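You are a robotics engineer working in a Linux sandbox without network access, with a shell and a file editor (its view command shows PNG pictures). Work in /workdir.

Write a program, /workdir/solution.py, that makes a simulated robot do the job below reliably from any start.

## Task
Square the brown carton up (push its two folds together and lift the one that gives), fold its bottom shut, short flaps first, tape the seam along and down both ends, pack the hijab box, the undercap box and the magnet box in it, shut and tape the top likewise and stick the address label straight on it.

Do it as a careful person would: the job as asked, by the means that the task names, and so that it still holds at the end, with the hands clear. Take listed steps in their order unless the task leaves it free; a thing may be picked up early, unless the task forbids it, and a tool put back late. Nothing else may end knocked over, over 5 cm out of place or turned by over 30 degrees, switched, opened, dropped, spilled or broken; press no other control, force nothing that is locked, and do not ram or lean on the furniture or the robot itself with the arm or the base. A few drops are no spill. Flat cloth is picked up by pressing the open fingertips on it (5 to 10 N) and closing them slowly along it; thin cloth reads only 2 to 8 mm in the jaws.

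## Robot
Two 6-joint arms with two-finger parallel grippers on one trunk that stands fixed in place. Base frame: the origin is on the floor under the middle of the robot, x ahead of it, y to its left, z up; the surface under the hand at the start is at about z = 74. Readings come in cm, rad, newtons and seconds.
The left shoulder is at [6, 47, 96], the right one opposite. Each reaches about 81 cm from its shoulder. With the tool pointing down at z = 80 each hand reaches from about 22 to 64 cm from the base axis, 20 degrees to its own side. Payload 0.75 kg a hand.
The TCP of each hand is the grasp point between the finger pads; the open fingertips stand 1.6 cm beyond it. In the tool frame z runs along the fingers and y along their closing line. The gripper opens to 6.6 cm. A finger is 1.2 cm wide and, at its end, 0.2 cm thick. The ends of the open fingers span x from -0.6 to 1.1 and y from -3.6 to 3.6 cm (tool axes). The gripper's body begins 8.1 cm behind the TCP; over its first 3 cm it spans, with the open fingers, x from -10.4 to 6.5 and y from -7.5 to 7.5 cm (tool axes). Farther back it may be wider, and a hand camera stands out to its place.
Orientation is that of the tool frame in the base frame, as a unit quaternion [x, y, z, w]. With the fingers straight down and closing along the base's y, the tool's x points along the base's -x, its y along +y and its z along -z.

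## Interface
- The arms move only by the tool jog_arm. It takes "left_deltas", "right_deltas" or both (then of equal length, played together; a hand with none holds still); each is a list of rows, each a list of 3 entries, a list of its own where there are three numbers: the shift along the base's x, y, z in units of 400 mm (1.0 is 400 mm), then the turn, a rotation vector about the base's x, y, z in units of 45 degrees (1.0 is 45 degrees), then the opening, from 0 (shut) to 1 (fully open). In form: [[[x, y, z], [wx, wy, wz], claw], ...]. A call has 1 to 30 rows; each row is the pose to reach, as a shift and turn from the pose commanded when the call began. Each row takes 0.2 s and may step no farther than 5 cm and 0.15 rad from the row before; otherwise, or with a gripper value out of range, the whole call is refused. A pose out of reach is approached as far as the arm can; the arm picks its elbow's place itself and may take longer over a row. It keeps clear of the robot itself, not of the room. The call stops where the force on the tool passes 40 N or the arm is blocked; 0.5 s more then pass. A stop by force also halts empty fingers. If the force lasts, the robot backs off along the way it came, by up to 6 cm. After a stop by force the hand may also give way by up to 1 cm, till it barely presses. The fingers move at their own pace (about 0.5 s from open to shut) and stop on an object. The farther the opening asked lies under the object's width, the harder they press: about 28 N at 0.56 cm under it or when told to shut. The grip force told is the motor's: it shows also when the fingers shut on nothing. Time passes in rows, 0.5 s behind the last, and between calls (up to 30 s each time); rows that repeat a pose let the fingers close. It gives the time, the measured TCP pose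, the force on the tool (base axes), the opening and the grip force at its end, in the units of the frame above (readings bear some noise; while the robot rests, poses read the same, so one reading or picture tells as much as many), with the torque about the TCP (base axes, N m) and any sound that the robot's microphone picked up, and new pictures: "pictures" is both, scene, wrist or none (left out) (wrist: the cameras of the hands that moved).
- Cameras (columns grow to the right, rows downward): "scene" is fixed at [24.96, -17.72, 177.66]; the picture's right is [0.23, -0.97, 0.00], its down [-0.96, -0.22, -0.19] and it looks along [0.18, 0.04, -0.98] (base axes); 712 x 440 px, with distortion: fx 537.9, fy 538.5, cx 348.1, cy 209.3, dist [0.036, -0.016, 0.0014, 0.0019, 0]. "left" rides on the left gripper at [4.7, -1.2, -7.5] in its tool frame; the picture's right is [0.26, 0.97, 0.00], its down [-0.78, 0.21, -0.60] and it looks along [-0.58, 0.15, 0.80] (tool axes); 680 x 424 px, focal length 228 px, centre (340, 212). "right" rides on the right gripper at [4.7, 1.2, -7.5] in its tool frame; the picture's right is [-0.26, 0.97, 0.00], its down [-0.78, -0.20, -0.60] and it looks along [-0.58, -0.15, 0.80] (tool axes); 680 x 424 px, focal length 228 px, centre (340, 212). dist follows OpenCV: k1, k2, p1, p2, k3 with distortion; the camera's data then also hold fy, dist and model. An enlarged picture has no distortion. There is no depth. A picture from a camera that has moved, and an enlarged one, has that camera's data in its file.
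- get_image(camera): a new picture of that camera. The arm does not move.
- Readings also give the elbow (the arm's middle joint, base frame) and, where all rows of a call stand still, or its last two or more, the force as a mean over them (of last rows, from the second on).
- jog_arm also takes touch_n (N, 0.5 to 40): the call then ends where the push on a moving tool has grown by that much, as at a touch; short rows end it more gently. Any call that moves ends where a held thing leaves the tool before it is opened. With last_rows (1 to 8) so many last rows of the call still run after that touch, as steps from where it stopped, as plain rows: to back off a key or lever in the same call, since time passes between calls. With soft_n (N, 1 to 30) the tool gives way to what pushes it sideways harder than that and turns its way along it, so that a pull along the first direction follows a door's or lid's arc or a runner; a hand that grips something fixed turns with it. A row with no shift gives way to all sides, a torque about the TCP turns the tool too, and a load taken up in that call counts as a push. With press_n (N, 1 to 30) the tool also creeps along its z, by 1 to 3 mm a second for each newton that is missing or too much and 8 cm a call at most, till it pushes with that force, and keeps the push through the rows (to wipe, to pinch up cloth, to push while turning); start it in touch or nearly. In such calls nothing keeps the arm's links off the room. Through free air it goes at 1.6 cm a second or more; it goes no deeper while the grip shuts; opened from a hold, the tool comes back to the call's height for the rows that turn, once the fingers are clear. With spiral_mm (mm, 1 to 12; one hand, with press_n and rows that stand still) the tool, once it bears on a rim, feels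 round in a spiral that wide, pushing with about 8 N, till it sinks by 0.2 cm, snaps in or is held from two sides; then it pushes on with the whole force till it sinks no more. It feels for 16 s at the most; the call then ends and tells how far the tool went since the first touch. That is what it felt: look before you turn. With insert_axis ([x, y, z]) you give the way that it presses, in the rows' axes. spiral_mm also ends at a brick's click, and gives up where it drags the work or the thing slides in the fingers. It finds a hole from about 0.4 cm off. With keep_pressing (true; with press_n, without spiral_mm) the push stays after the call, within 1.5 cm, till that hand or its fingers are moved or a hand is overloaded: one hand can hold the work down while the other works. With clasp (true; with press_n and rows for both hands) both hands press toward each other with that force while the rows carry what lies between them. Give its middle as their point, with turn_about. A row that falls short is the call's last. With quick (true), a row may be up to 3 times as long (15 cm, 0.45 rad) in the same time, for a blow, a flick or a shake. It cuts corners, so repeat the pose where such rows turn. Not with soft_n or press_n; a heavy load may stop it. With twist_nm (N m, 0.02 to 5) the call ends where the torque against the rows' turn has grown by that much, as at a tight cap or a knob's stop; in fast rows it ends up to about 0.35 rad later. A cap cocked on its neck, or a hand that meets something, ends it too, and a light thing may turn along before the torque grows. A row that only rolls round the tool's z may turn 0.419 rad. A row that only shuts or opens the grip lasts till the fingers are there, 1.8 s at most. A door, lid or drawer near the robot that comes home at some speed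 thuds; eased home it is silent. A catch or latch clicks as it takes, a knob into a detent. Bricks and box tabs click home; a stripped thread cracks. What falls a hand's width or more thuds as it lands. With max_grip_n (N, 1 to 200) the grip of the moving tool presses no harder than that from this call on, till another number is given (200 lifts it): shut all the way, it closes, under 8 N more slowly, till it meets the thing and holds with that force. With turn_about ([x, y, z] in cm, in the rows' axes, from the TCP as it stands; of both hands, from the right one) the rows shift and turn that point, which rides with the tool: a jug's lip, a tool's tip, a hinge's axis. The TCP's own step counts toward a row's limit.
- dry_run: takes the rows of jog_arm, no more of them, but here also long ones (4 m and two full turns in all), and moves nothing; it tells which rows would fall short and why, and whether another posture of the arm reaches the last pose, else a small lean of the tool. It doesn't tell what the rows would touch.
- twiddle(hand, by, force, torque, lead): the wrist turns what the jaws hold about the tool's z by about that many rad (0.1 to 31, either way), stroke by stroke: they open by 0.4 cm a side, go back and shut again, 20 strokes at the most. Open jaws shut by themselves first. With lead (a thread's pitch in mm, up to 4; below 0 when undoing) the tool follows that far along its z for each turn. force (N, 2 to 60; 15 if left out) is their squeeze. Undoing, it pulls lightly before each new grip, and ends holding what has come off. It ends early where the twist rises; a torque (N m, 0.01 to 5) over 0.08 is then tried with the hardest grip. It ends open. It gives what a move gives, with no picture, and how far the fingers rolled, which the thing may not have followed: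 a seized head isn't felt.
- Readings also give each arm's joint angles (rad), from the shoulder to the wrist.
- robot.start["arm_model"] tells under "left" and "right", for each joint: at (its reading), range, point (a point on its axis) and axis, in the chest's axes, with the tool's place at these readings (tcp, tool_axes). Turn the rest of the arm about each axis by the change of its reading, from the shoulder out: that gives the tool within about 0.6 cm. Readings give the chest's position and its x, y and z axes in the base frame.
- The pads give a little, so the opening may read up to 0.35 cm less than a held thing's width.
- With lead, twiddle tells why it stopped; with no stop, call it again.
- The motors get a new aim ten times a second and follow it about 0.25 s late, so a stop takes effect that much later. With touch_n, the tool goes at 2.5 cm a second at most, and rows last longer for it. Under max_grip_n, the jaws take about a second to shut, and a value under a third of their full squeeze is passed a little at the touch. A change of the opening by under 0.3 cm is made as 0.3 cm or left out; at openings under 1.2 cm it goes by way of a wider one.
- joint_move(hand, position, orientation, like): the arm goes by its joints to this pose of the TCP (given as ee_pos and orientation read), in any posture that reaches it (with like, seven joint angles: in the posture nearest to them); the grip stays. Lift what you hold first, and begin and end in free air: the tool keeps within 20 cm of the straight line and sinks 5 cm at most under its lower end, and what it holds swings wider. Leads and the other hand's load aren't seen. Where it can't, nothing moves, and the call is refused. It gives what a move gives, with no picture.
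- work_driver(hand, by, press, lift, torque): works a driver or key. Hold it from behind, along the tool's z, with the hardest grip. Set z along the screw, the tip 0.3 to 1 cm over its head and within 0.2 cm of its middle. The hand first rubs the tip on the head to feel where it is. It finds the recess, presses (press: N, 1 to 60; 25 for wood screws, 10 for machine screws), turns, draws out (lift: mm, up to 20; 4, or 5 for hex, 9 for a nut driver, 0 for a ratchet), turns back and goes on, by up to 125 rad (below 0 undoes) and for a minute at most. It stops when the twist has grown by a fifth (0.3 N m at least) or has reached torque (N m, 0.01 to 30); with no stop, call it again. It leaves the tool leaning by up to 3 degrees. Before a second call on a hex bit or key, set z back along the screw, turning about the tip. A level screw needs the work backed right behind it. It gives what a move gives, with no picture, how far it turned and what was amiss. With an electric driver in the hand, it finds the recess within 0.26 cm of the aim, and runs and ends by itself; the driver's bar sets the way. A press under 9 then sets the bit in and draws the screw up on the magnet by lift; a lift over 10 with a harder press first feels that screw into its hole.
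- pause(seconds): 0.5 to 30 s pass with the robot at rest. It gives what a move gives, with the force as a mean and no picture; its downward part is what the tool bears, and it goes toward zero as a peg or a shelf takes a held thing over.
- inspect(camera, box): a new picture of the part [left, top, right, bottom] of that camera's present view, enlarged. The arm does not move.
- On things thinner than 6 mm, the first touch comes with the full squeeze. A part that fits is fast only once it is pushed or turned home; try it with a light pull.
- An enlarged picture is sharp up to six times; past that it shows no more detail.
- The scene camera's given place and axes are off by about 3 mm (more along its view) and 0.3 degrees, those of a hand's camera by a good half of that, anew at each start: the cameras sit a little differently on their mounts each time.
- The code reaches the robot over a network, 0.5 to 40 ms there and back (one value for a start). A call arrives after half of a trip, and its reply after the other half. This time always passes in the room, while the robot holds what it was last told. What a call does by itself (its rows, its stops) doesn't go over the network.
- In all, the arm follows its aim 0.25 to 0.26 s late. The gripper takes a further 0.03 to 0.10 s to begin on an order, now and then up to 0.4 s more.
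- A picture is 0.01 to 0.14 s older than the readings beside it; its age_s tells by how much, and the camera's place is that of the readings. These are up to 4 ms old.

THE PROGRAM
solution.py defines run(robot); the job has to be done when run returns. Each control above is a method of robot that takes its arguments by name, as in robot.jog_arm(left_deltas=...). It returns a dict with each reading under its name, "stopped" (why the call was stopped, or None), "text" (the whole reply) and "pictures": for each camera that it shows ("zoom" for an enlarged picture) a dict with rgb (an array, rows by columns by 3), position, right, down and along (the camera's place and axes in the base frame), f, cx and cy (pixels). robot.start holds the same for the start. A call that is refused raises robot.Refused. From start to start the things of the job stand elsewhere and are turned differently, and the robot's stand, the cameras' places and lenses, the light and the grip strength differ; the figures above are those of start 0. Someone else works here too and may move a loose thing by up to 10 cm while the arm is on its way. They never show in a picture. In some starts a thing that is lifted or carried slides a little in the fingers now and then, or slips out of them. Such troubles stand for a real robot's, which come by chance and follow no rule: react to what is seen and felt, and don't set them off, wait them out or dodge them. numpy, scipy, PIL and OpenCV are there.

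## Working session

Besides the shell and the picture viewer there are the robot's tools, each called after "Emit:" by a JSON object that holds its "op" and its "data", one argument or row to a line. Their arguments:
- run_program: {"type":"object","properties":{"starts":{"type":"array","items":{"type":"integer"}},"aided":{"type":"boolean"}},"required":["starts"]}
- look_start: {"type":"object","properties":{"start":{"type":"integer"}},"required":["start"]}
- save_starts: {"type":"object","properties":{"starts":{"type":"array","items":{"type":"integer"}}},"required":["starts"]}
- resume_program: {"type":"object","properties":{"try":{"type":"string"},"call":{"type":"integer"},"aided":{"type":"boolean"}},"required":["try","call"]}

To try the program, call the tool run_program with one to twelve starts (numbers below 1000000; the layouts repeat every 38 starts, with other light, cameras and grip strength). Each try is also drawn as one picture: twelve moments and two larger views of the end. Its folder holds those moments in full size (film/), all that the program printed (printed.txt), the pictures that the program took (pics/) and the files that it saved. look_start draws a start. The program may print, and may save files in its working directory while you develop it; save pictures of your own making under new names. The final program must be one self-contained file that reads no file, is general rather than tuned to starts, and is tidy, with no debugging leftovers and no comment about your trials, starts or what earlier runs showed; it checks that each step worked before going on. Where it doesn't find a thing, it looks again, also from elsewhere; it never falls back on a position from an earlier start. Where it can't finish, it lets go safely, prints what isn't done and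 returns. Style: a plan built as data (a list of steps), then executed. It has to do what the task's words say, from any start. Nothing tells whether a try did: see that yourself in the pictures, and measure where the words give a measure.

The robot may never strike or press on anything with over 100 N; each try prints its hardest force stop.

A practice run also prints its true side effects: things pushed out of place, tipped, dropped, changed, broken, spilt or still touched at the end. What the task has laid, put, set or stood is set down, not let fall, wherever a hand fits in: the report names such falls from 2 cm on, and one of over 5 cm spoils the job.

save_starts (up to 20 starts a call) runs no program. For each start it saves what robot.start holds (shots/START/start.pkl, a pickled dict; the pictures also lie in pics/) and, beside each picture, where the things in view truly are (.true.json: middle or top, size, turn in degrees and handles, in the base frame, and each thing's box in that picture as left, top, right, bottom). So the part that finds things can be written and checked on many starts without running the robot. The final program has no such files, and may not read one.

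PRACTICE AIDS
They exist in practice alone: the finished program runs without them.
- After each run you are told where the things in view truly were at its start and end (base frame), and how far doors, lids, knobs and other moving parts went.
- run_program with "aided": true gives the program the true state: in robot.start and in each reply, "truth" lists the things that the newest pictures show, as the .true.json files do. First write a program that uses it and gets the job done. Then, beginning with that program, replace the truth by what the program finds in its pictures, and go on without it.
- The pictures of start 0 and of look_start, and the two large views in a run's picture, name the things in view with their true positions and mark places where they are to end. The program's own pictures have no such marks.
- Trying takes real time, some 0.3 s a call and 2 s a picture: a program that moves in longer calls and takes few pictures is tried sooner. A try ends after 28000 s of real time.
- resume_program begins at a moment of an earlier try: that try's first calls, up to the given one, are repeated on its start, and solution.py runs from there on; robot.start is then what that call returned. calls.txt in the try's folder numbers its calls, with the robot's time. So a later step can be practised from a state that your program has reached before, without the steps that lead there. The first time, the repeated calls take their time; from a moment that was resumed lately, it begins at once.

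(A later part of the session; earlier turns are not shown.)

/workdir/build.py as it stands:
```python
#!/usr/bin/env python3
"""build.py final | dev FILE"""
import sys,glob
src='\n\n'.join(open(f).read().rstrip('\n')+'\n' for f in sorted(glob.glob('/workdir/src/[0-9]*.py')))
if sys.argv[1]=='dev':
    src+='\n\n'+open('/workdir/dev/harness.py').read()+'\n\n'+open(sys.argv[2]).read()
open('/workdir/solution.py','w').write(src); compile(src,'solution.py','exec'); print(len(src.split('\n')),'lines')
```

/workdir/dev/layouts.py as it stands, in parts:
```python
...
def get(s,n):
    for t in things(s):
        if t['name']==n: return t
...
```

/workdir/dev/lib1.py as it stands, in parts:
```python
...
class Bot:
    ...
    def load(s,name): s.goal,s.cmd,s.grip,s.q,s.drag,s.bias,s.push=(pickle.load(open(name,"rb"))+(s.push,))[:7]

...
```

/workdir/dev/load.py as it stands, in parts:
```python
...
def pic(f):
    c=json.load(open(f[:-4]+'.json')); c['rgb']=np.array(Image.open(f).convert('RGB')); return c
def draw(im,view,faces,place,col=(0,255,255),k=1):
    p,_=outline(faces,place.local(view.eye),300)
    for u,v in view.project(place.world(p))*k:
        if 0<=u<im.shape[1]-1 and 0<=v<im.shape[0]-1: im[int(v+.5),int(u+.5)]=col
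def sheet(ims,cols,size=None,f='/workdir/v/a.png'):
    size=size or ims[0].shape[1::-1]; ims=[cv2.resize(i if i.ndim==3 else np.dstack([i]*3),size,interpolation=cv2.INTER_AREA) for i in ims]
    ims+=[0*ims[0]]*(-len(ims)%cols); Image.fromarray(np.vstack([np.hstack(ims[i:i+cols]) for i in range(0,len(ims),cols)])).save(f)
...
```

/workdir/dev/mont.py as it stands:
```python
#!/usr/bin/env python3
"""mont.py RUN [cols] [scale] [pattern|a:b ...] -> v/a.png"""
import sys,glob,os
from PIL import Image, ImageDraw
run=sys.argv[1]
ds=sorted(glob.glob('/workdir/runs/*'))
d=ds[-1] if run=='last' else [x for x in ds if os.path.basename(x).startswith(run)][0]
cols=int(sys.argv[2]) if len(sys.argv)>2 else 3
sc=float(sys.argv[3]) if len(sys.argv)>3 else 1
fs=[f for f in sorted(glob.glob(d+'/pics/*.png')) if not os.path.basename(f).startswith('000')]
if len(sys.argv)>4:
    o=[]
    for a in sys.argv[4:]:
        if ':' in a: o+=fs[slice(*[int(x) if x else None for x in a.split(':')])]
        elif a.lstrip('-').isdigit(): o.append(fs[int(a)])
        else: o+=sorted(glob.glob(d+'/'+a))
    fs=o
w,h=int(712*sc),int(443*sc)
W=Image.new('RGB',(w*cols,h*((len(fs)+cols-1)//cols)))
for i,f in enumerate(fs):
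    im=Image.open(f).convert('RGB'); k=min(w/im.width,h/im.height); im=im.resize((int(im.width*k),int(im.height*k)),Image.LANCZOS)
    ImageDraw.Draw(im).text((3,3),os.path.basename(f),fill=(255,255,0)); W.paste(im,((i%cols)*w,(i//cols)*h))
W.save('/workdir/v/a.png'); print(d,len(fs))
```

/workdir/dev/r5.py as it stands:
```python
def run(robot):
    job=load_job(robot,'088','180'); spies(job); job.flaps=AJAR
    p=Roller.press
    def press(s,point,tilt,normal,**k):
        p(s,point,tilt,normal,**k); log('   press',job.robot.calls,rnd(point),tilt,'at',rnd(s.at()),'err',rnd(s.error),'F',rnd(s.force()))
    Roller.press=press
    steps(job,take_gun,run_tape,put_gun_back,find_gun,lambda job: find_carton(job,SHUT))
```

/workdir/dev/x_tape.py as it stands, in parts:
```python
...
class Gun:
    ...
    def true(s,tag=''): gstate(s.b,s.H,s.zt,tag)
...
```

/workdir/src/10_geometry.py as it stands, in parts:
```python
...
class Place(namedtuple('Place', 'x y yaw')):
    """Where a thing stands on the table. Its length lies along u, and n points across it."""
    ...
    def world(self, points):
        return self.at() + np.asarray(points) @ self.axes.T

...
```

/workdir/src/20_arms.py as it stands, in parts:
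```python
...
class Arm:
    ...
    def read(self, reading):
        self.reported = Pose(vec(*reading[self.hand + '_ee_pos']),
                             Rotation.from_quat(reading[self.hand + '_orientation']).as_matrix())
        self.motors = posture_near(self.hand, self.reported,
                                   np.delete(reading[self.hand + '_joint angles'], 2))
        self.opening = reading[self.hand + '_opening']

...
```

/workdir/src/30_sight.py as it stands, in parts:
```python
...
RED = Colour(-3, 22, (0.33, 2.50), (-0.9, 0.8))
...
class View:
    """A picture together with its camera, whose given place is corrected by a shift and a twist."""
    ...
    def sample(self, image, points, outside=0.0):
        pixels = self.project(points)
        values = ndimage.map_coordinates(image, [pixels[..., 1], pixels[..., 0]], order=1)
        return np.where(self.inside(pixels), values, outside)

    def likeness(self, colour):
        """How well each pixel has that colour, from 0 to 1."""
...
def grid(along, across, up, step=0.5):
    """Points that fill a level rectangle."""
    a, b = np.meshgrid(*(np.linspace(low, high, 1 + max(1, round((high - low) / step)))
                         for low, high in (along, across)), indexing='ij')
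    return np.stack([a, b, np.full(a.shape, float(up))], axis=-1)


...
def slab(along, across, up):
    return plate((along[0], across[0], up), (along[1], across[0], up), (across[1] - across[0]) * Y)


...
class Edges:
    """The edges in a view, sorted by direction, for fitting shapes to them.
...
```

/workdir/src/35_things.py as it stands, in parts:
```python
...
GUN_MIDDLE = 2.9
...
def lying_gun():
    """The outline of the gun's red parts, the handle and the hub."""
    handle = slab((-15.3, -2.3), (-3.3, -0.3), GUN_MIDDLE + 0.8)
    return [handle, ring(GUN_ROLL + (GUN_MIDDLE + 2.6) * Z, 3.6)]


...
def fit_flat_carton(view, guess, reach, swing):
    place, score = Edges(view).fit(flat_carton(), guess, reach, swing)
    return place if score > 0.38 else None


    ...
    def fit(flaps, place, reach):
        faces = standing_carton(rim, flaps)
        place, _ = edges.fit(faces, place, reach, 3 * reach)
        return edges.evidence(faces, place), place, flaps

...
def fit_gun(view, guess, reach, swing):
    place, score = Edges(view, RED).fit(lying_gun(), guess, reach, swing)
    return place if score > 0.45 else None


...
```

Emit:
{"op": "resume_program", "data": {
  "try": "088_start22",
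  "call": 180,
  "aided": true
}}

```text
start 22: the program ran to its end; ended at 453 s after 35 calls; force stops 0; side effects: none; picture: runs/089_start22/film.png
truly, at the start (base frame, cm): brown carton middle [38.6, -7.2, 74.2], turned -85.0 degrees; hijab box middle [48.9, 30.0, 75.9], turned -92.0 degrees; brown carton inside top [34.2, -7.5, 81.8], turned -85.0 degrees; undercap box middle [47.6, 11.6, 75.7], turned 17.0 degrees; magnet box middle [34.1, 22.8, 75.3], turned -104.0 degrees; address label middle [60.0, 24.3, 81.5], turned -60.0 degrees; rung bracket middle [38.3, 40.5, 76.1], turned -90.0 degrees; brown carton left bottom flap middle [29.9, -4.4, 74.8], turned to 0.0 degrees (shut 90.0, open 0.0); brown carton front bottom flap middle [29.8, -7.9, 74.2], turned to 0.0 degrees (shut 90.0, open 0.0); rung bracket middle [44.1, 40.5, 76.1], turned -86.0 degrees; brown carton left wall middle [38.4, -3.7, 74.8], turned to 2.0 degrees (shut 90.0, open 0.0); rung bracket middle [32.5, 40.5, 76.1], turned -94.0 degrees; rung bracket middle [49.9, 40.5, 76.1], turned -94.0 degrees; brown carton back bottom flap middle [31.0, -22.8, 75.1], turned to 0.0 degrees (shut 90.0, open 0.0); brown carton back wall middle [39.9, -22.1, 75.1], turned to 178.0 degrees (shut 90.0, open 0.0); rung middle [46.5, 45.7, 75.9], turned 0.0 degrees
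truly, at the end (base frame, cm): brown carton middle [31.3, -8.3, 86.6], turned -54.0 degrees; hijab box middle [49.7, 34.2, 75.9], turned -163.0 degrees; brown carton inside top [37.5, -3.8, 91.1], turned -54.0 degrees; undercap box middle [33.8, 34.2, 75.7], turned 47.0 degrees; magnet box middle [34.1, 22.8, 75.3], turned -104.0 degrees; address label middle [60.0, 24.3, 81.5], turned -60.0 degrees; red tape gun middle [59.9, -46.1, 76.9], turned 10.0 degrees; ring cap middle [63.5, -67.5, 74.7], turned 90.0 degrees; rung bracket middle [32.5, 40.5, 76.1], turned -94.0 degrees; ring cap middle [63.5, -73.0, 74.7], turned 90.0 degrees; rung bracket middle [38.3, 40.5, 76.1], turned -90.0 degrees; rung bracket middle [44.1, 40.5, 76.1], turned -86.0 degrees; ring cap middle [63.5, -78.5, 74.7], turned 90.0 degrees; rung middle [46.5, 45.7, 75.9], turned 0.0 degrees; brown carton left wall middle [31.0, 5.3, 86.6], turned to 90.0 degrees (shut 90.0, open 0.0); rung bracket middle [49.9, 40.5, 76.1], turned -94.0 degrees
truly, parts that move: brown carton left bottom flap turns from 90 (shut) to 0 (open) degrees: 0 at the start, 0 to 147.7 on the way, 89.4 at the end; brown carton front bottom flap turns from 90 (shut) to 0 (open) degrees: 0 at the start, -1.5 to 90.4 on the way, 53.1 at the end; brown carton left wall turns from 90 (shut) to 0 (open) degrees: 2 at the start, 2 to 92.9 on the way, 90 at the end; brown carton back bottom flap turns from 90 (shut) to 0 (open) degrees: 0 at the start, -1.5 to 90.4 on the way, 53 at the end; brown carton back wall turns from 90 (shut) to 0 (open) degrees: 178 at the start, 87.1 to 178 on the way, 90 at the end; brown carton right bottom flap turns from 90 (shut) to 0 (open) degrees: 0 at the start, 0 to 151.1 on the way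, 91.5 at the end; brown carton right wall turns from 90 (shut) to 0 (open) degrees: 92.6 at the start, 83.3 to 92.9 on the way, 90 at the end; brown carton right top flap turns from 90 (shut) to 0 (open) degrees: 0 at the start, 0 to 0 on the way, 0 at the end
FAILED take_gun Trouble('the tape gun does not come up')
```

```bash
cd /workdir; ./lg "" 300
```

```text
/workdir/runs/089_start22
>> take_gun call 180 t=374
Traceback (most recent call last):
  File "solution.py", line 2280, in steps
    try: f(job)
         ~^^^^^
  File "solution.py", line 1721, in take_gun
    raise Trouble('the tape gun does not come up')
<run_path>.Trouble: the tape gun does not come up
```

```bash
cd /workdir; tail -36 runs/089*/calls.txt | awk '{printf "%s:%s ",$1,$4}'; ls runs/089*/pics | head -20; python dev/mont.py last 2 1 0,1,2,3
```

```text
180:inspect 181:jog_arm 182:get_image 183:jog_arm 184:jog_arm 185:jog_arm 186:jog_arm 187:get_image 188:jog_arm 189:jog_arm 190:jog_arm 191:get_image 192:jog_arm 193:jog_arm 194:jog_arm 195:jog_arm 196:get_image 197:jog_arm 198:jog_arm 199:jog_arm 200:get_image 201:jog_arm 202:jog_arm 203:jog_arm 204:jog_arm 205:get_image 206:jog_arm 207:jog_arm 208:jog_arm 209:get_image 210:jog_arm 211:jog_arm 212:jog_arm 213:jog_arm 214:get_image 215:jog_arm 218_zoom.json
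218_zoom.png
220_scene.json
220_scene.png
225_right.json
225_right.png
230_scene.json
230_scene.png
235_right.json
235_right.png
239_scene.json
239_scene.png
244_right.json
244_right.png
249_scene.json
249_scene.png
254_right.json
254_right.pngTraceback (most recent call last):
    fh = fp.fileno()
         ^^^^^^^^^
AttributeError: '_idat' object has no attribute 'fileno'

During handling of the above exception, another exception occurred:

Traceback (most recent call last):
  File "/workdir/dev/mont.py", line 23, in <module>
    W.save('/workdir/v/a.png'); print(d,len(fs))
    ~~~~~~^^^^^^^^^^^^^^^^^^^^
ValueError: cannot write empty image
```

View /workdir/v/a.png

```bash
cd /workdir; cat dev/mont.py; cat > dev/t43.py <<'E'
exec(open('/workdir/dev/load.py').read())
ims=[]
for n in ('220_scene','225_right'):
    v=View(pic(glob.glob(f'runs/089*/pics/{n}.png')[0])); g=Place(59.9,-46.1,10)
    r=Edges(v,RED).fit(lying_gun(),g,3,8); print(r); a=v.rgb.copy(); draw(a,v,lying_gun(),r[0]); ims+=[a,(v.likeness(RED)*255).astype(np.uint8)]
sheet(ims,2)
E
python dev/t43.py
```

```text
#!/usr/bin/env python3
"""mont.py RUN [cols] [scale] [pattern|a:b ...] -> v/a.png"""
import sys,glob,os
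from PIL import Image, ImageDraw
run=sys.argv[1]
ds=sorted(glob.glob('/workdir/runs/*'))
d=ds[-1] if run=='last' else [x for x in ds if os.path.basename(x).startswith(run)][0]
cols=int(sys.argv[2]) if len(sys.argv)>2 else 3
sc=float(sys.argv[3]) if len(sys.argv)>3 else 1
fs=[f for f in sorted(glob.glob(d+'/pics/*.png')) if not os.path.basename(f).startswith('000')]
if len(sys.argv)>4:
    o=[]
    for a in sys.argv[4:]:
        if ':' in a: o+=fs[slice(*[int(x) if x else None for x in a.split(':')])]
        elif a.lstrip('-').isdigit(): o.append(fs[int(a)])
        else: o+=sorted(glob.glob(d+'/'+a))
    fs=o
w,h=int(712*sc),int(443*sc)
W=Image.new('RGB',(w*cols,h*((len(fs)+cols-1)//cols)))
for i,f in enumerate(fs):
    im=Image.open(f).convert('RGB'); k=min(w/im.width,h/im.height); im=im.resize((int(im.width*k),int(im.height*k)),Image.LANCZOS)
    ImageDraw.Draw(im).text((3,3),os.path.basename(f),fill=(255,255,0)); W.paste(im,((i%cols)*w,(i//cols)*h))
W.save('/workdir/v/a.png'); print(d,len(fs))
(Place(x=np.float64(59.964), y=np.float64(-46.34), yaw=np.float64(12.288202182504937)), 0.7514603137969971)
(Place(x=np.float64(59.74), y=np.float64(-45.844), yaw=np.float64(8.415280901841308)), 0.4007691442966461)
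```

View /workdir/v/a.png

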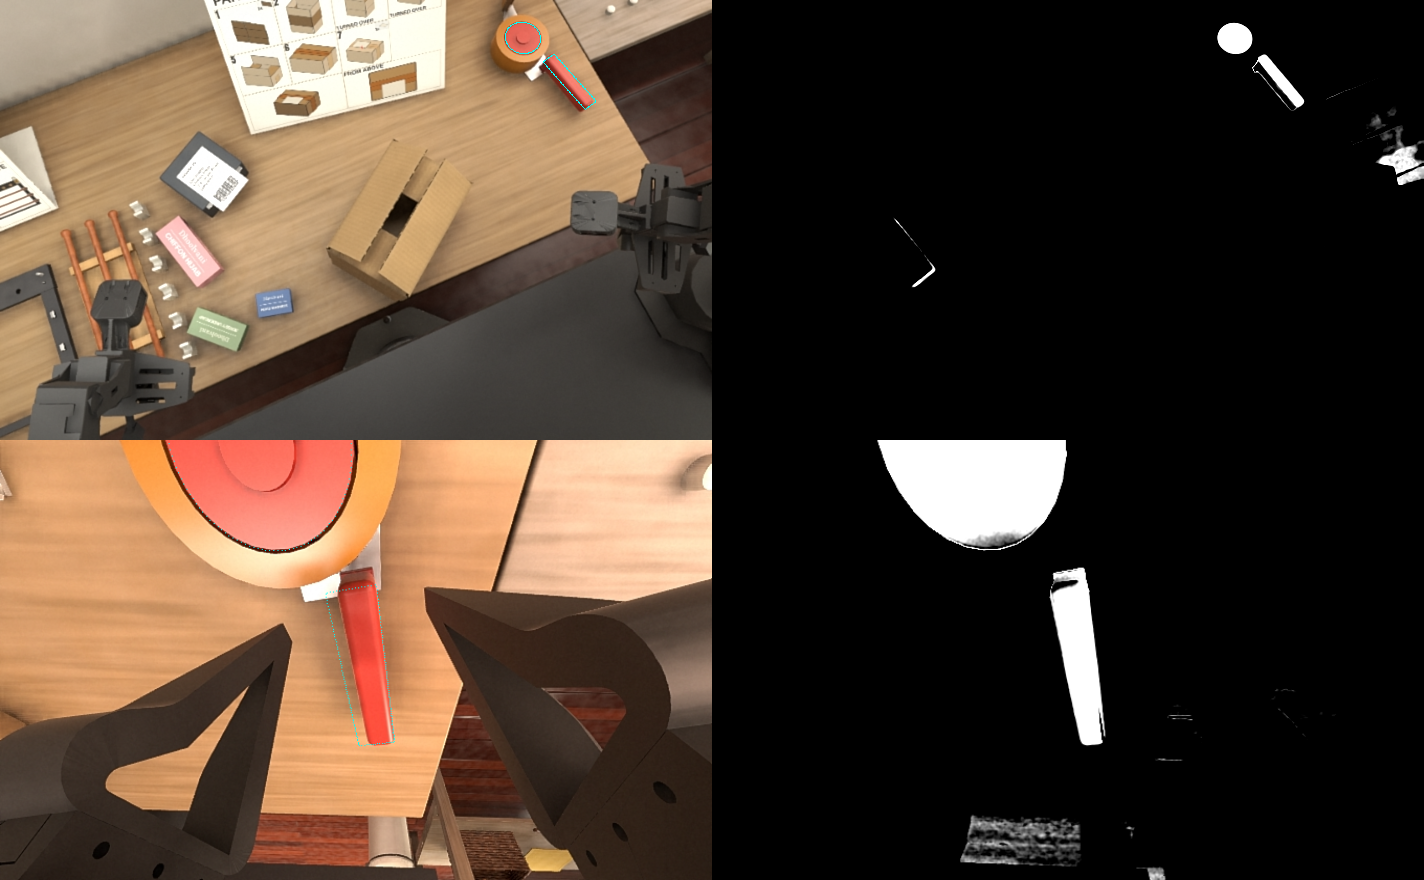

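```bash
cd /workdir; cat > dev/t43.py <<'E'
exec(open('/workdir/dev/load.py').read())
t=json.load(open(glob.glob('shots/22/pics/*scene.true.json')[0] if glob.glob('shots/22/pics/*scene.true.json') else glob.glob('shots/22/*scene*.true.json')[0]))
print([x for x in (t if isinstance(t,list) else t.get('things',t)) if 'gun' in str(x.get('name'))])
g=Place(59.9,-46.1,10)
for n in ('225_right','220_scene'):
  v=View(pic(glob.glob(f'runs/089*/pics/{n}.png')[0])); L=v.likeness(RED)
  for up in (2.9,3.7,4.4):
    P=grid((-18,0),(-6,3),up,.05); m=v.sample(L,g.world(P))>.5
    print(n,up,[(a,np.round(P[int((a+18)/.05)][m[int((a+18)/.05)]][:,1][[0,-1]],2).tolist()) for a in(-14,-9,-4)],P[m][:,0].min())
E
python dev/t43.py; grep -h "right_opening\|opening" runs/05[0-9]*/printed.txt | head -5
```

```text
[]
225_right 2.9 [(-14, [-2.6, -0.4]), (-9, [-2.8, -0.45]), (-4, [-2.9, -0.55])] -16.55
225_right 3.7 [(-14, [-2.55, -0.5]), (-9, [-2.75, -0.55]), (-4, [-2.85, -0.65])] -15.6
225_right 4.4 [(-14, [-2.25, -0.6]), (-9, [-2.7, -0.65]), (-4, [-2.85, -0.75])] -14.8
220_scene 2.9 [(-14, [-4.15, -1.85]), (-9, [-4.2, -1.7]), (-4, [-4.1, 0.3])] -15.0
220_scene 3.7 [(-14, [-3.65, -1.3]), (-9, [-3.65, 0.1]), (-4, [-3.6, 0.85])] -15.1
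220_scene 4.4 [(-14, [-3.15, -0.85]), (-9, [-3.15, 0.55]), (-4, [-3.1, -0.85])] -15.15
```

```bash
cd /workdir; python - <<'E'
p='src/35_things.py'; s=open(p).read()
s=s.replace("slab((-15.3, -2.3), (-3.3, -0.3), GUN_MIDDLE + 0.8)","slab((-15.3, -2.3), (-2.9, -0.7), GUN_MIDDLE + 0.9)")
s=s.replace("return place if score > 0.45 else None","return place if score > 0.38 else None")
open(p,'w').write(s)
E
python build.py dev dev/r5.py
```

```text
2321 lines
```

Emit:
{"op": "resume_program", "data": {
  "try": "088_start22",
  "call": 180,
  "aided": true
}}

```text
start 22: the program ran to its end; ended at 467 s after 66 calls; force stops 0; side effects: swap gun is still touched; picture: runs/090_start22/film.png
truly, at the start (base frame, cm): brown carton middle [38.6, -7.2, 74.2], turned -85.0 degrees; hijab box middle [48.9, 30.0, 75.9], turned -92.0 degrees; brown carton inside top [34.2, -7.5, 81.8], turned -85.0 degrees; undercap box middle [47.6, 11.6, 75.7], turned 17.0 degrees; magnet box middle [34.1, 22.8, 75.3], turned -104.0 degrees; address label middle [60.0, 24.3, 81.5], turned -60.0 degrees; rung bracket middle [38.3, 40.5, 76.1], turned -90.0 degrees; brown carton left bottom flap middle [29.9, -4.4, 74.8], turned to 0.0 degrees (shut 90.0, open 0.0); brown carton front bottom flap middle [29.8, -7.9, 74.2], turned to 0.0 degrees (shut 90.0, open 0.0); rung bracket middle [44.1, 40.5, 76.1], turned -86.0 degrees; brown carton left wall middle [38.4, -3.7, 74.8], turned to 2.0 degrees (shut 90.0, open 0.0); rung bracket middle [32.5, 40.5, 76.1], turned -94.0 degrees; rung bracket middle [49.9, 40.5, 76.1], turned -94.0 degrees; brown carton back bottom flap middle [31.0, -22.8, 75.1], turned to 0.0 degrees (shut 90.0, open 0.0); brown carton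 back wall middle [39.9, -22.1, 75.1], turned to 178.0 degrees (shut 90.0, open 0.0); rung middle [46.5, 45.7, 75.9], turned 0.0 degrees
truly, at the end (base frame, cm): brown carton middle [31.8, -8.8, 86.6], turned -51.0 degrees; hijab box middle [49.7, 34.2, 75.9], turned -163.0 degrees; brown carton inside top [37.8, -4.0, 91.1], turned -51.0 degrees; undercap box middle [33.8, 34.2, 75.7], turned 47.0 degrees; magnet box middle [34.1, 22.8, 75.3], turned -104.0 degrees; address label middle [60.0, 24.3, 81.5], turned -60.0 degrees; red tape gun middle [27.5, 9.5, 111.7], turned -55.0 degrees; brown carton left bottom flap middle [33.3, 1.8, 91.3], turned to 90.1 degrees (shut 90.0, open 0.0); brown carton left wall middle [30.9, 4.8, 86.6], turned to 89.9 degrees (shut 90.0, open 0.0); brown carton back bottom flap middle [40.9, -1.6, 91.7], turned to 90.3 degrees (shut 90.0, open 0.0); brown carton front bottom flap middle [34.8, -6.4, 91.7], turned to 90.3 degrees (shut 90.0, open 0.0); rung bracket middle [32.5, 40.5, 76.1], turned -94.0 degrees; rung bracket middle [38.3, 40.5, 76.1], turned -90.0 degrees; rung bracket middle [44.1, 40.5, 76.1], turned -86.0 degrees; brown carton back wall middle [43.9, 0.8, 86.6], turned to 90.1 degrees (shut 90.0, open 0.0); brown carton right bottom flap middle [42.4, -9.8, 91.2], turned to 91.3 degrees (shut 90.0, open 0.0)
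truly, parts that move: brown carton left bottom flap turns from 90 (shut) to 0 (open) degrees: 0 at the start, 0 to 90.9 on the way, 90.1 at the end; brown carton front bottom flap turns from 90 (shut) to 0 (open) degrees: 0 at the start, 0 to 90.4 on the way, 90.3 at the end; brown carton left wall turns from 90 (shut) to 0 (open) degrees: 2 at the start, 2 to 90 on the way, 89.9 at the end; brown carton back bottom flap turns from 90 (shut) to 0 (open) degrees: 0 at the start, 0 to 90.4 on the way, 90.3 at the end; brown carton back wall turns from 90 (shut) to 0 (open) degrees: 178 at the start, 90 to 178 on the way, 90.1 at the end; brown carton right bottom flap turns from 90 (shut) to 0 (open) degrees: 91.5 at the start, 91.3 to 91.5 on the way, 91.3 at the end; brown carton right wall turns from 90 (shut) to 0 (open) degrees: 90 at the start, 89.9 to 90 on the way, 89.9 at the end; brown carton front top flap turns from 90 (shut) to 0 (open) degrees: -0.8 at the start, -0.8 to 0.7 on the way, 0.6 at the end
FAILED run_tape Trouble('the tape is not cut')
```

```bash
cd /workdir; ./lg "" 300
```

```text
/workdir/runs/090_start22
>> take_gun call 180 t=374
>> run_tape call 192 t=396
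   press 206 [12.5, 0.0, -5.0] -25 at [12.7, -0.1, -4.5] err [1.2, 0.0, 0.0] F [5.3, 0.5, 0.8]
   press 208 [12.5, 0.0, -3.5] -25 at [12.5, 0.1, -2.9] err [2.0, 0.0, 0.0] F [6.3, -1.4, 2.3]
   !! call 209  heard: rip
   press 210 [12.5, 0.0, -2.0] -25 at [13.0, 0.3, -1.4] err [3.0, 0.0, 0.0] F [5.8, 3.0, -0.1]
   !! call 212  heard: rip
   !! call 214  heard: rip
   !! call 217  heard: rip
   !! call 219  heard: rip
   press 219 [9.8, 0.0, 1.2] -25 at [10.6, -0.2, 0.9] err [4.7, 0.0, -1.4] F [0.5, -2.2, 5.4]
   !! call 220  heard: rip
   press 221 [8.0, 0.0, 1.2] -15 at [8.4, 0.7, 2.1] err [4.7, 0.0, 0.1] F [-0.4, 2.0, 4.7]
   !! call 222  heard: rip
   press 222 [5.5, 0.0, 1.2] 0 at [7.0, 0.5, 1.9] err [4.7, 0.0, 0.1] F [1.3, -0.5, 6.0]
   !! call 223  heard: rip
   press 223 [3.0, 0.0, 1.2] 10 at [4.5, 0.1, 1.3] err [4.7, 0.0, -0.2] F [1.2, -1.5, 7.1]
   !! call 228  heard: rip
   press 228 [0.0, 0.0, 1.2] 25 at [0.9, -0.4, 1.3] err [4.7, 0.0, 0.1] F [1.1, -1.6, 5.3]
   !! call 229  heard: rip
   press 229 [-3.0, 0.0, 1.2] 40 at [-2.2, -0.3, 1.2] err [4.7, 0.0, 0.3] F [1.3, -2.1, 5.4]
   !! call 230  heard: rip
   press 230 [-6.0, 0.0, 1.2] 52 at [-5.2, -0.0, 1.3] err [4.7, 0.0, 0.8] F [1.5, -1.6, 5.2]
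   !! call 231  heard: rip
   press 232 [-8.5, 0.0, 1.2] 56 at [-9.3, -0.4, -0.4] err [4.7, 0.0, 3.8] F [-1.1, 0.7, 2.4]
   !! call 234  heard: rip
   press 234 [-12.5, 0.0, -1.5] 56 at [-11.3, 2.0, 0.2] err [1.5, 0.0, 4.3] F [-5.4, 0.9, 1.6]
   press 235 [-12.5, 0.0, -3.3] 56 at [-10.5, 1.0, -2.6] err [1.3, 0.0, 4.3] F [-5.7, 2.3, 0.9]
   press 236 [-12.5, 0.0, -5.0] 56 at [-10.9, 0.6, -3.4] err [0.8, 0.0, 4.3] F [-5.1, 1.4, 1.1]
   press 237 [-12.5, 0.0, -5.0] 50 at [-11.0, 0.3, -3.9] err [0.3, 0.0, 4.3] F [-5.1, 0.9, 1.3]
   press 238 [-12.5, 0.0, -5.0] 43 at [-11.3, -0.0, -3.0] err [-0.1, 0.0, 4.3] F [-5.4, -2.2, 4.5]
   press 239 [-12.5, 0.0, -5.0] 36 at [-11.5, -0.3, -2.7] err [0.2, 0.0, 4.3] F [-6.3, -4.2, 6.7]
   press 240 [-12.5, 0.0, -5.0] 29 at [-11.9, -0.3, -2.4] err [0.4, 0.0, 4.3] F [-6.4, -5.4, 8.5]
   press 241 [-12.5, 0.0, -5.0] 22 at [-12.7, -0.0, -2.2] err [0.5, 0.0, 4.3] F [-6.1, -6.8, 10.7]
   !! call 244  heard: snap
Traceback (most recent call last):
  File "solution.py", line 2280, in steps
    try: f(job)
         ~^^^^^
  File "solution.py", line 1856, in run_tape
    raise Trouble('the tape is not cut')
<run_path>.Trouble: the tape is not cut
```

View /workdir/runs/090_start22/film.png

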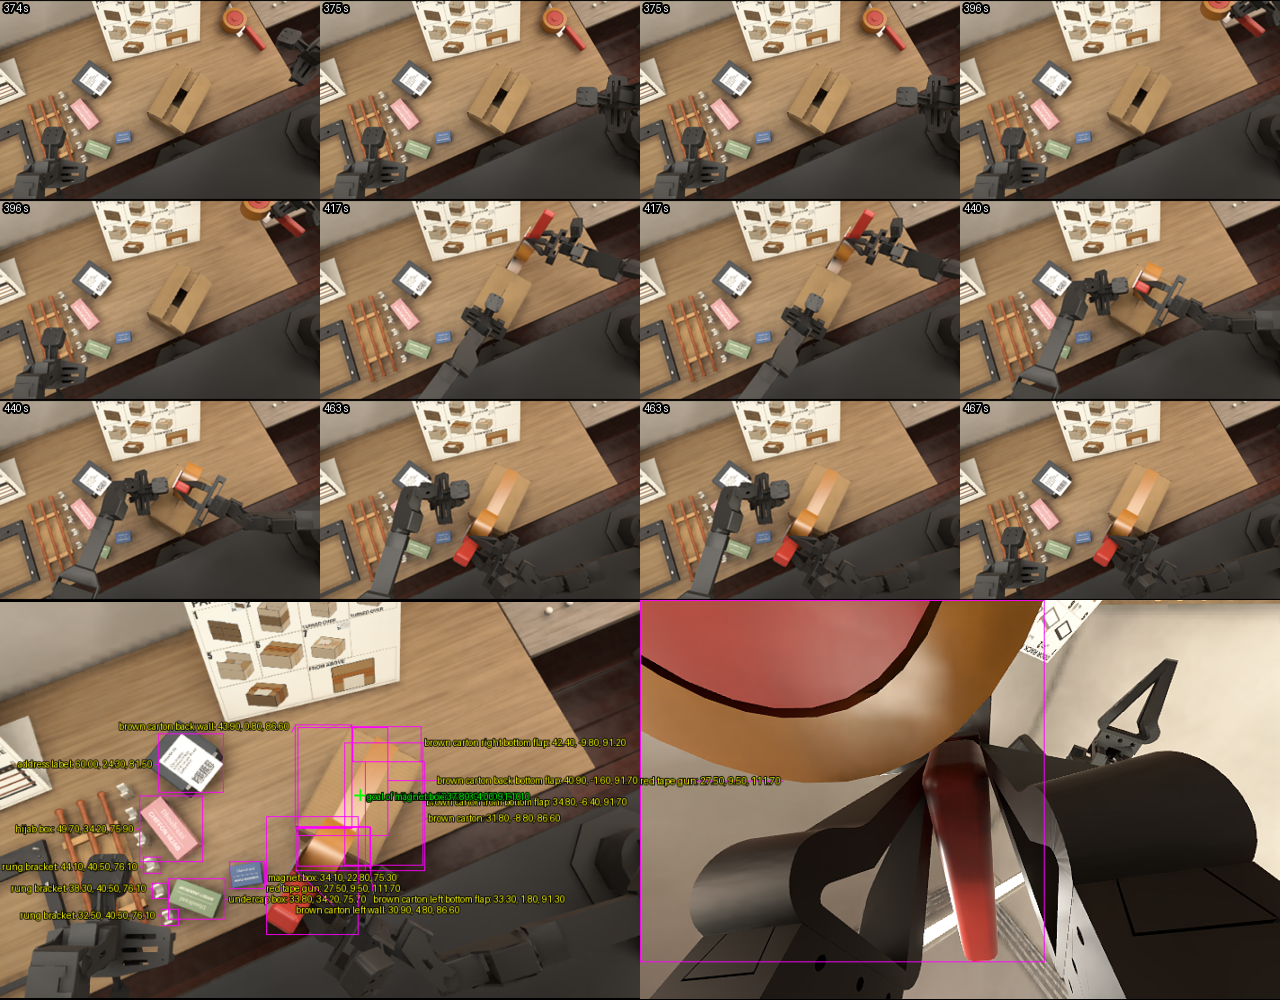

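```bash
cd /workdir; cat dev/x_tape.py | sed -n 25,75p; sed -n 42,53p dev/x_work.py; sed -n 1,44p dev/x_gun.py
```

```text
def feel(b,h,none=None):
    q=b.qm(h); J=jac(h,q); R=b.pose(h)[1]; W,at=b.cargo[h]
    tau=STIFF*(q-ik(h,*b.cmd[h],q)[0]+SAG+DRAG*b.drag[h])+J.T@np.r_[W*Z,np.cross(R@at,W*Z)]
    A=(J[:3]+np.cross(J[3:].T,R@b.point[h]).T).T/SIG[:,None]; tau=tau/SIG
    if none is not None: A=np.vstack([A,none/1.5]); tau=np.r_[tau,0]
    return np.linalg.lstsq(A,tau,rcond=None)[0]
class Gun(Gun):
    def F(s): return s.M@feel(s.b,'right',s.n)-s.zero
    def to(s,p,be,f,tag=''):
        s.p=p; s.be=be; return s.mv((p[0],p[2],be,f[0],f[2]),tag=tag)
    def lay(s,p,be,nrm,F=6,tries=3,tag='',tol=1.3):
        for k in range(tries):
            s.to(p,be,-F*nrm,tag); e=F-s.F()@nrm
            s.off+=np.clip(.8*e*s.give(nrm),-1.5,1.5)*nrm
            s.b.trim['right'][:3]-=.5*s.at()[1]*s.n
            if abs(e)<tol: break
    def corner(s,t,nrm,F=6):
        ref=s.at()@nrm; p=s.p
        for k in range(12):
            p=p+.6*t; s.to(p,s.be,-F*nrm,'corner')
            if ref-s.at()@nrm>1.0 and s.F()@nrm<2.8: break
        return s.at()*V(1,0,1)
def run_tape(g,bn=-25,bf=63):
    b=g.b; U=X; W_=Z
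    g.mv((16,-5,bn)); b.settle('right',n=2); g.mv((13.5,-5,bn))
    for z in(-5,-3.5,-2): g.lay(V(12.5,0,z),bn,U,tag='near')
    p=g.corner(Z,U); g.true()
    g.off-=p-V(10,0,1.2); g.lay(V(9.8,0,1.2),bn,Z,tag='land'); g.true()
    for x,be in((8,-15),(5.5,0),(3,10)): g.lay(V(x,0,1.2),be,Z,tries=2,tag='top')
    hold2(b,g.c,g.u,g.zt)
    for x,be in((0,25),(-3,40),(-6,55),(-8.5,bf)): g.lay(V(x,0,1.2),be,Z,tries=2,tag='top')
    g.true(); p=g.corner(-U,Z); g.true()
    g.off-=p-V(-12.5,0,-1.3); g.lay(V(-12.5,0,-1.5),bf,-U,tag='far'); g.true()
    for z in(-3.3,-5): g.lay(V(-12.5,0,z),bf,-U,tag='far')
    g.true()
    for be in(52,44,36,28):
        g.lay(V(-12.5,0,-5),be,-U,tries=1,tag='cut')
        if 'snap' in b.last['text']: break
    g.true(); g.mv((-12.5,-5,be),(-15,-5,be),(-15,4,35))
def put_gun(b,G,yaw,H):
    Rg=gframe(yaw); p=G+Rg@H[0]; R=Rg@H[1]
    b.trim['right'][:]=0
    transit(b,{'right':ik('right',p+20*Z-6*X,R)[0]}); b.go('right',p+4*Z,R,free=True); b.settle('right'); print(gun(look(b)))
    b.point['right']=b.cargo['right'][1]
    for k in range(8):
        b.go('right',p+(3-.7*k)*Z,speed=.7); F=feel(b,'right'); print(k,F.round(1),b.err('right').round(1))
        if F[2]>3: break
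    print(gun(look(b))); b.cargo['right']=(0,O); b.point['right']=O
    b.go('right',*b.pose('right'),.8,hold=2); b.by('right',-8*R[:,2]); b.by('right',12*Z); print(gun(look(b)))
def flipped(tilt=14,a=-3.7): return V(a,-1.8,-.3),lean(X,tilt,180)
def swingq(b,h,q1,n=14,**kw):
    q0=b.q[h]; return b.play({h:[fk(h,q0+(q1-q0)*k/n) for k in range(1,n+1)]},**kw)
def take_gun2(b,G,yaw,H):
    Rg=gframe(yaw); p=G+Rg@H[0]; R=Rg@H[1]
    q=ik('right',p+14*Z,R)[0]; print(q,ik('right',p,R,q)); swingq(b,'right',q)
    b.play({'right':[(p-6*R[:,2],R,.8)]},free=True); b.settle('right')
    b.go('right',p,R,speed=1.5); b.settle('right')
    b.go('right',g=0,hold=4,max_grip_n=200); b.report(['right'])
    b.go('right',p+4*Z,f=4*Z,speed=1); b.report(['right']); print(gun(look(b)))
    b.go('right',p+26*Z-8*X,speed=2)

from x_flap import *
ROLLER=V(14.2,-5.0,0); 
def gframe(yaw): return np.column_stack([hd(yaw),hd(yaw+90),Z])
def hold_in_gun(tilt,a=-5): return V(a,-1.8,-.3),lean(X,tilt)
def use_frame(u,beta):
    """gun upright, travelling along -u; beta>0 tips its top toward the travel"""
    n=np.cross(Z,u); return rot(n,-beta)@np.column_stack([-Z,u,-n])
def tool_at(roller,Rg,hold,ROLLER=ROLLER): return roller+Rg@(hold[0]-ROLLER),Rg@hold[1]
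def swing(b,h,p,R,n=12,**kw):
    q0=b.q[h]; q1=ik(h,p,R)[0]
    return b.play({h:[fk(h,q0+(q1-q0)*k/n) for k in range(1,n+1)]},**kw)
def gun(r):
    t=T(r,'red tape gun'); return t and (t['centre'],t['yaw'],t['tilt'],t.get('handles'))
def take_gun(b,G,yaw,H):
    Rg=gframe(yaw); p=G+Rg@H[0]; R=Rg@H[1]
    b.play({'right':[(p+14*Z,R,1),(p+5*Z,R,1)]},free=True); b.settle('right')
    b.go('right',p,R,speed=1.5); b.settle('right'); b.report(['right'])
    b.go('right',g=0,hold=4,max_grip_n=200); b.report(['right']); print(b.last['right_gripper_force'])
    b.go('right',p+4*Z,speed=1); b.report(['right']); print(gun(b.r.get_image(camera='right')))
    b.go('right',p+24*Z-6*X,speed=2)
def hold_flaps(b,c,u,zt,s=-6,F=10):
    R=lean(u,45); p=c+s*u+(zt-74)*Z-1.6*R[:,2]
    b.play({'left':[(p+11*Z-6*u,R,1),(p+7*Z,R,1)]},free=True); b.settle('left')
    b.go('left',p,f=-F*Z,speed=1); b.report(['left'])
def roller_now(b,H):
    p,R=b.pose('right'); Rg=R@H[1].T; return p+Rg@(ROLLER-H[0])
def carry(b,H,ws,**kw):
    """ws: roller place, gun frame, push"""
    o=[]
    for q,Rg,f in ws:
        p,R=tool_at(q,Rg,H); o.append((p,R,None,f))
    return b.play({'right':o},**kw)

def roller_true(r,n):
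    t=T(r,'red tape gun')
    if not t: return None
    c=V(*t['centre']); d=unit(c-V(*t['handles'][0])); w=unit(-n+d*(d@n)); a=rot(w,-10.9)@d; l=np.cross(w,a)
    return c+14.2*a-5*l,a
def local(c,u,zt,p): n=np.cross(Z,u); return V((p-c)@u,(p-c)@n,p[2]-zt).round(1)
def gstate(b,H,zt,tag=''):
    r=look(b); c,u=standing(r); n=np.cross(Z,u); rt=roller_true(r,n) or roller_true(b.r.get_image(camera='right'),n); p=parts(r)
    print(tag,'fk',local(c,u,zt,roller_now(b,H)),'true',rt and local(c,u,zt,rt[0]),'beta',rt and round(math.degrees(math.asin(rt[1]@u))),rt and round(math.degrees(math.asin(rt[1]@n))),'F',b.force('right').round(0),'c',c[:2],round(math.degrees(math.atan2(u[1],u[0]))),[round(t['now']) for k,t in p.items() if k.split()[0] in('front','back') and k.endswith('flap')],extra(b.last))
    return r
```

```bash
cd /workdir; wc -l src/*.py dev/harness.py; cat build.py; cat dev/r5.py
```

```text
   118 src/10_geometry.py
   442 src/20_arms.py
   255 src/30_sight.py
   159 src/35_things.py
   283 src/40_job.py
   403 src/50_carton.py
   188 src/60_tape.py
   148 src/70_parking.py
   168 src/75_boxes.py
    23 src/80_label.py
   108 dev/harness.py
  2295 total
#!/usr/bin/env python3
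"""build.py final | dev FILE"""
import sys,glob
src='\n\n'.join(open(f).read().rstrip('\n')+'\n' for f in sorted(glob.glob('/workdir/src/[0-9]*.py')))
if sys.argv[1]=='dev':
    src+='\n\n'+open('/workdir/dev/harness.py').read()+'\n\n'+open(sys.argv[2]).read()
open('/workdir/solution.py','w').write(src); compile(src,'solution.py','exec'); print(len(src.split('\n')),'lines')
def run(robot):
    job=load_job(robot,'088','180'); spies(job); job.flaps=AJAR
    p=Roller.press
    def press(s,point,tilt,normal,**k):
        p(s,point,tilt,normal,**k); log('   press',job.robot.calls,rnd(point),tilt,'at',rnd(s.at()),'err',rnd(s.error),'F',rnd(s.force()))
    Roller.press=press
    steps(job,take_gun,run_tape,put_gun_back,find_gun,lambda job: find_carton(job,SHUT))
```

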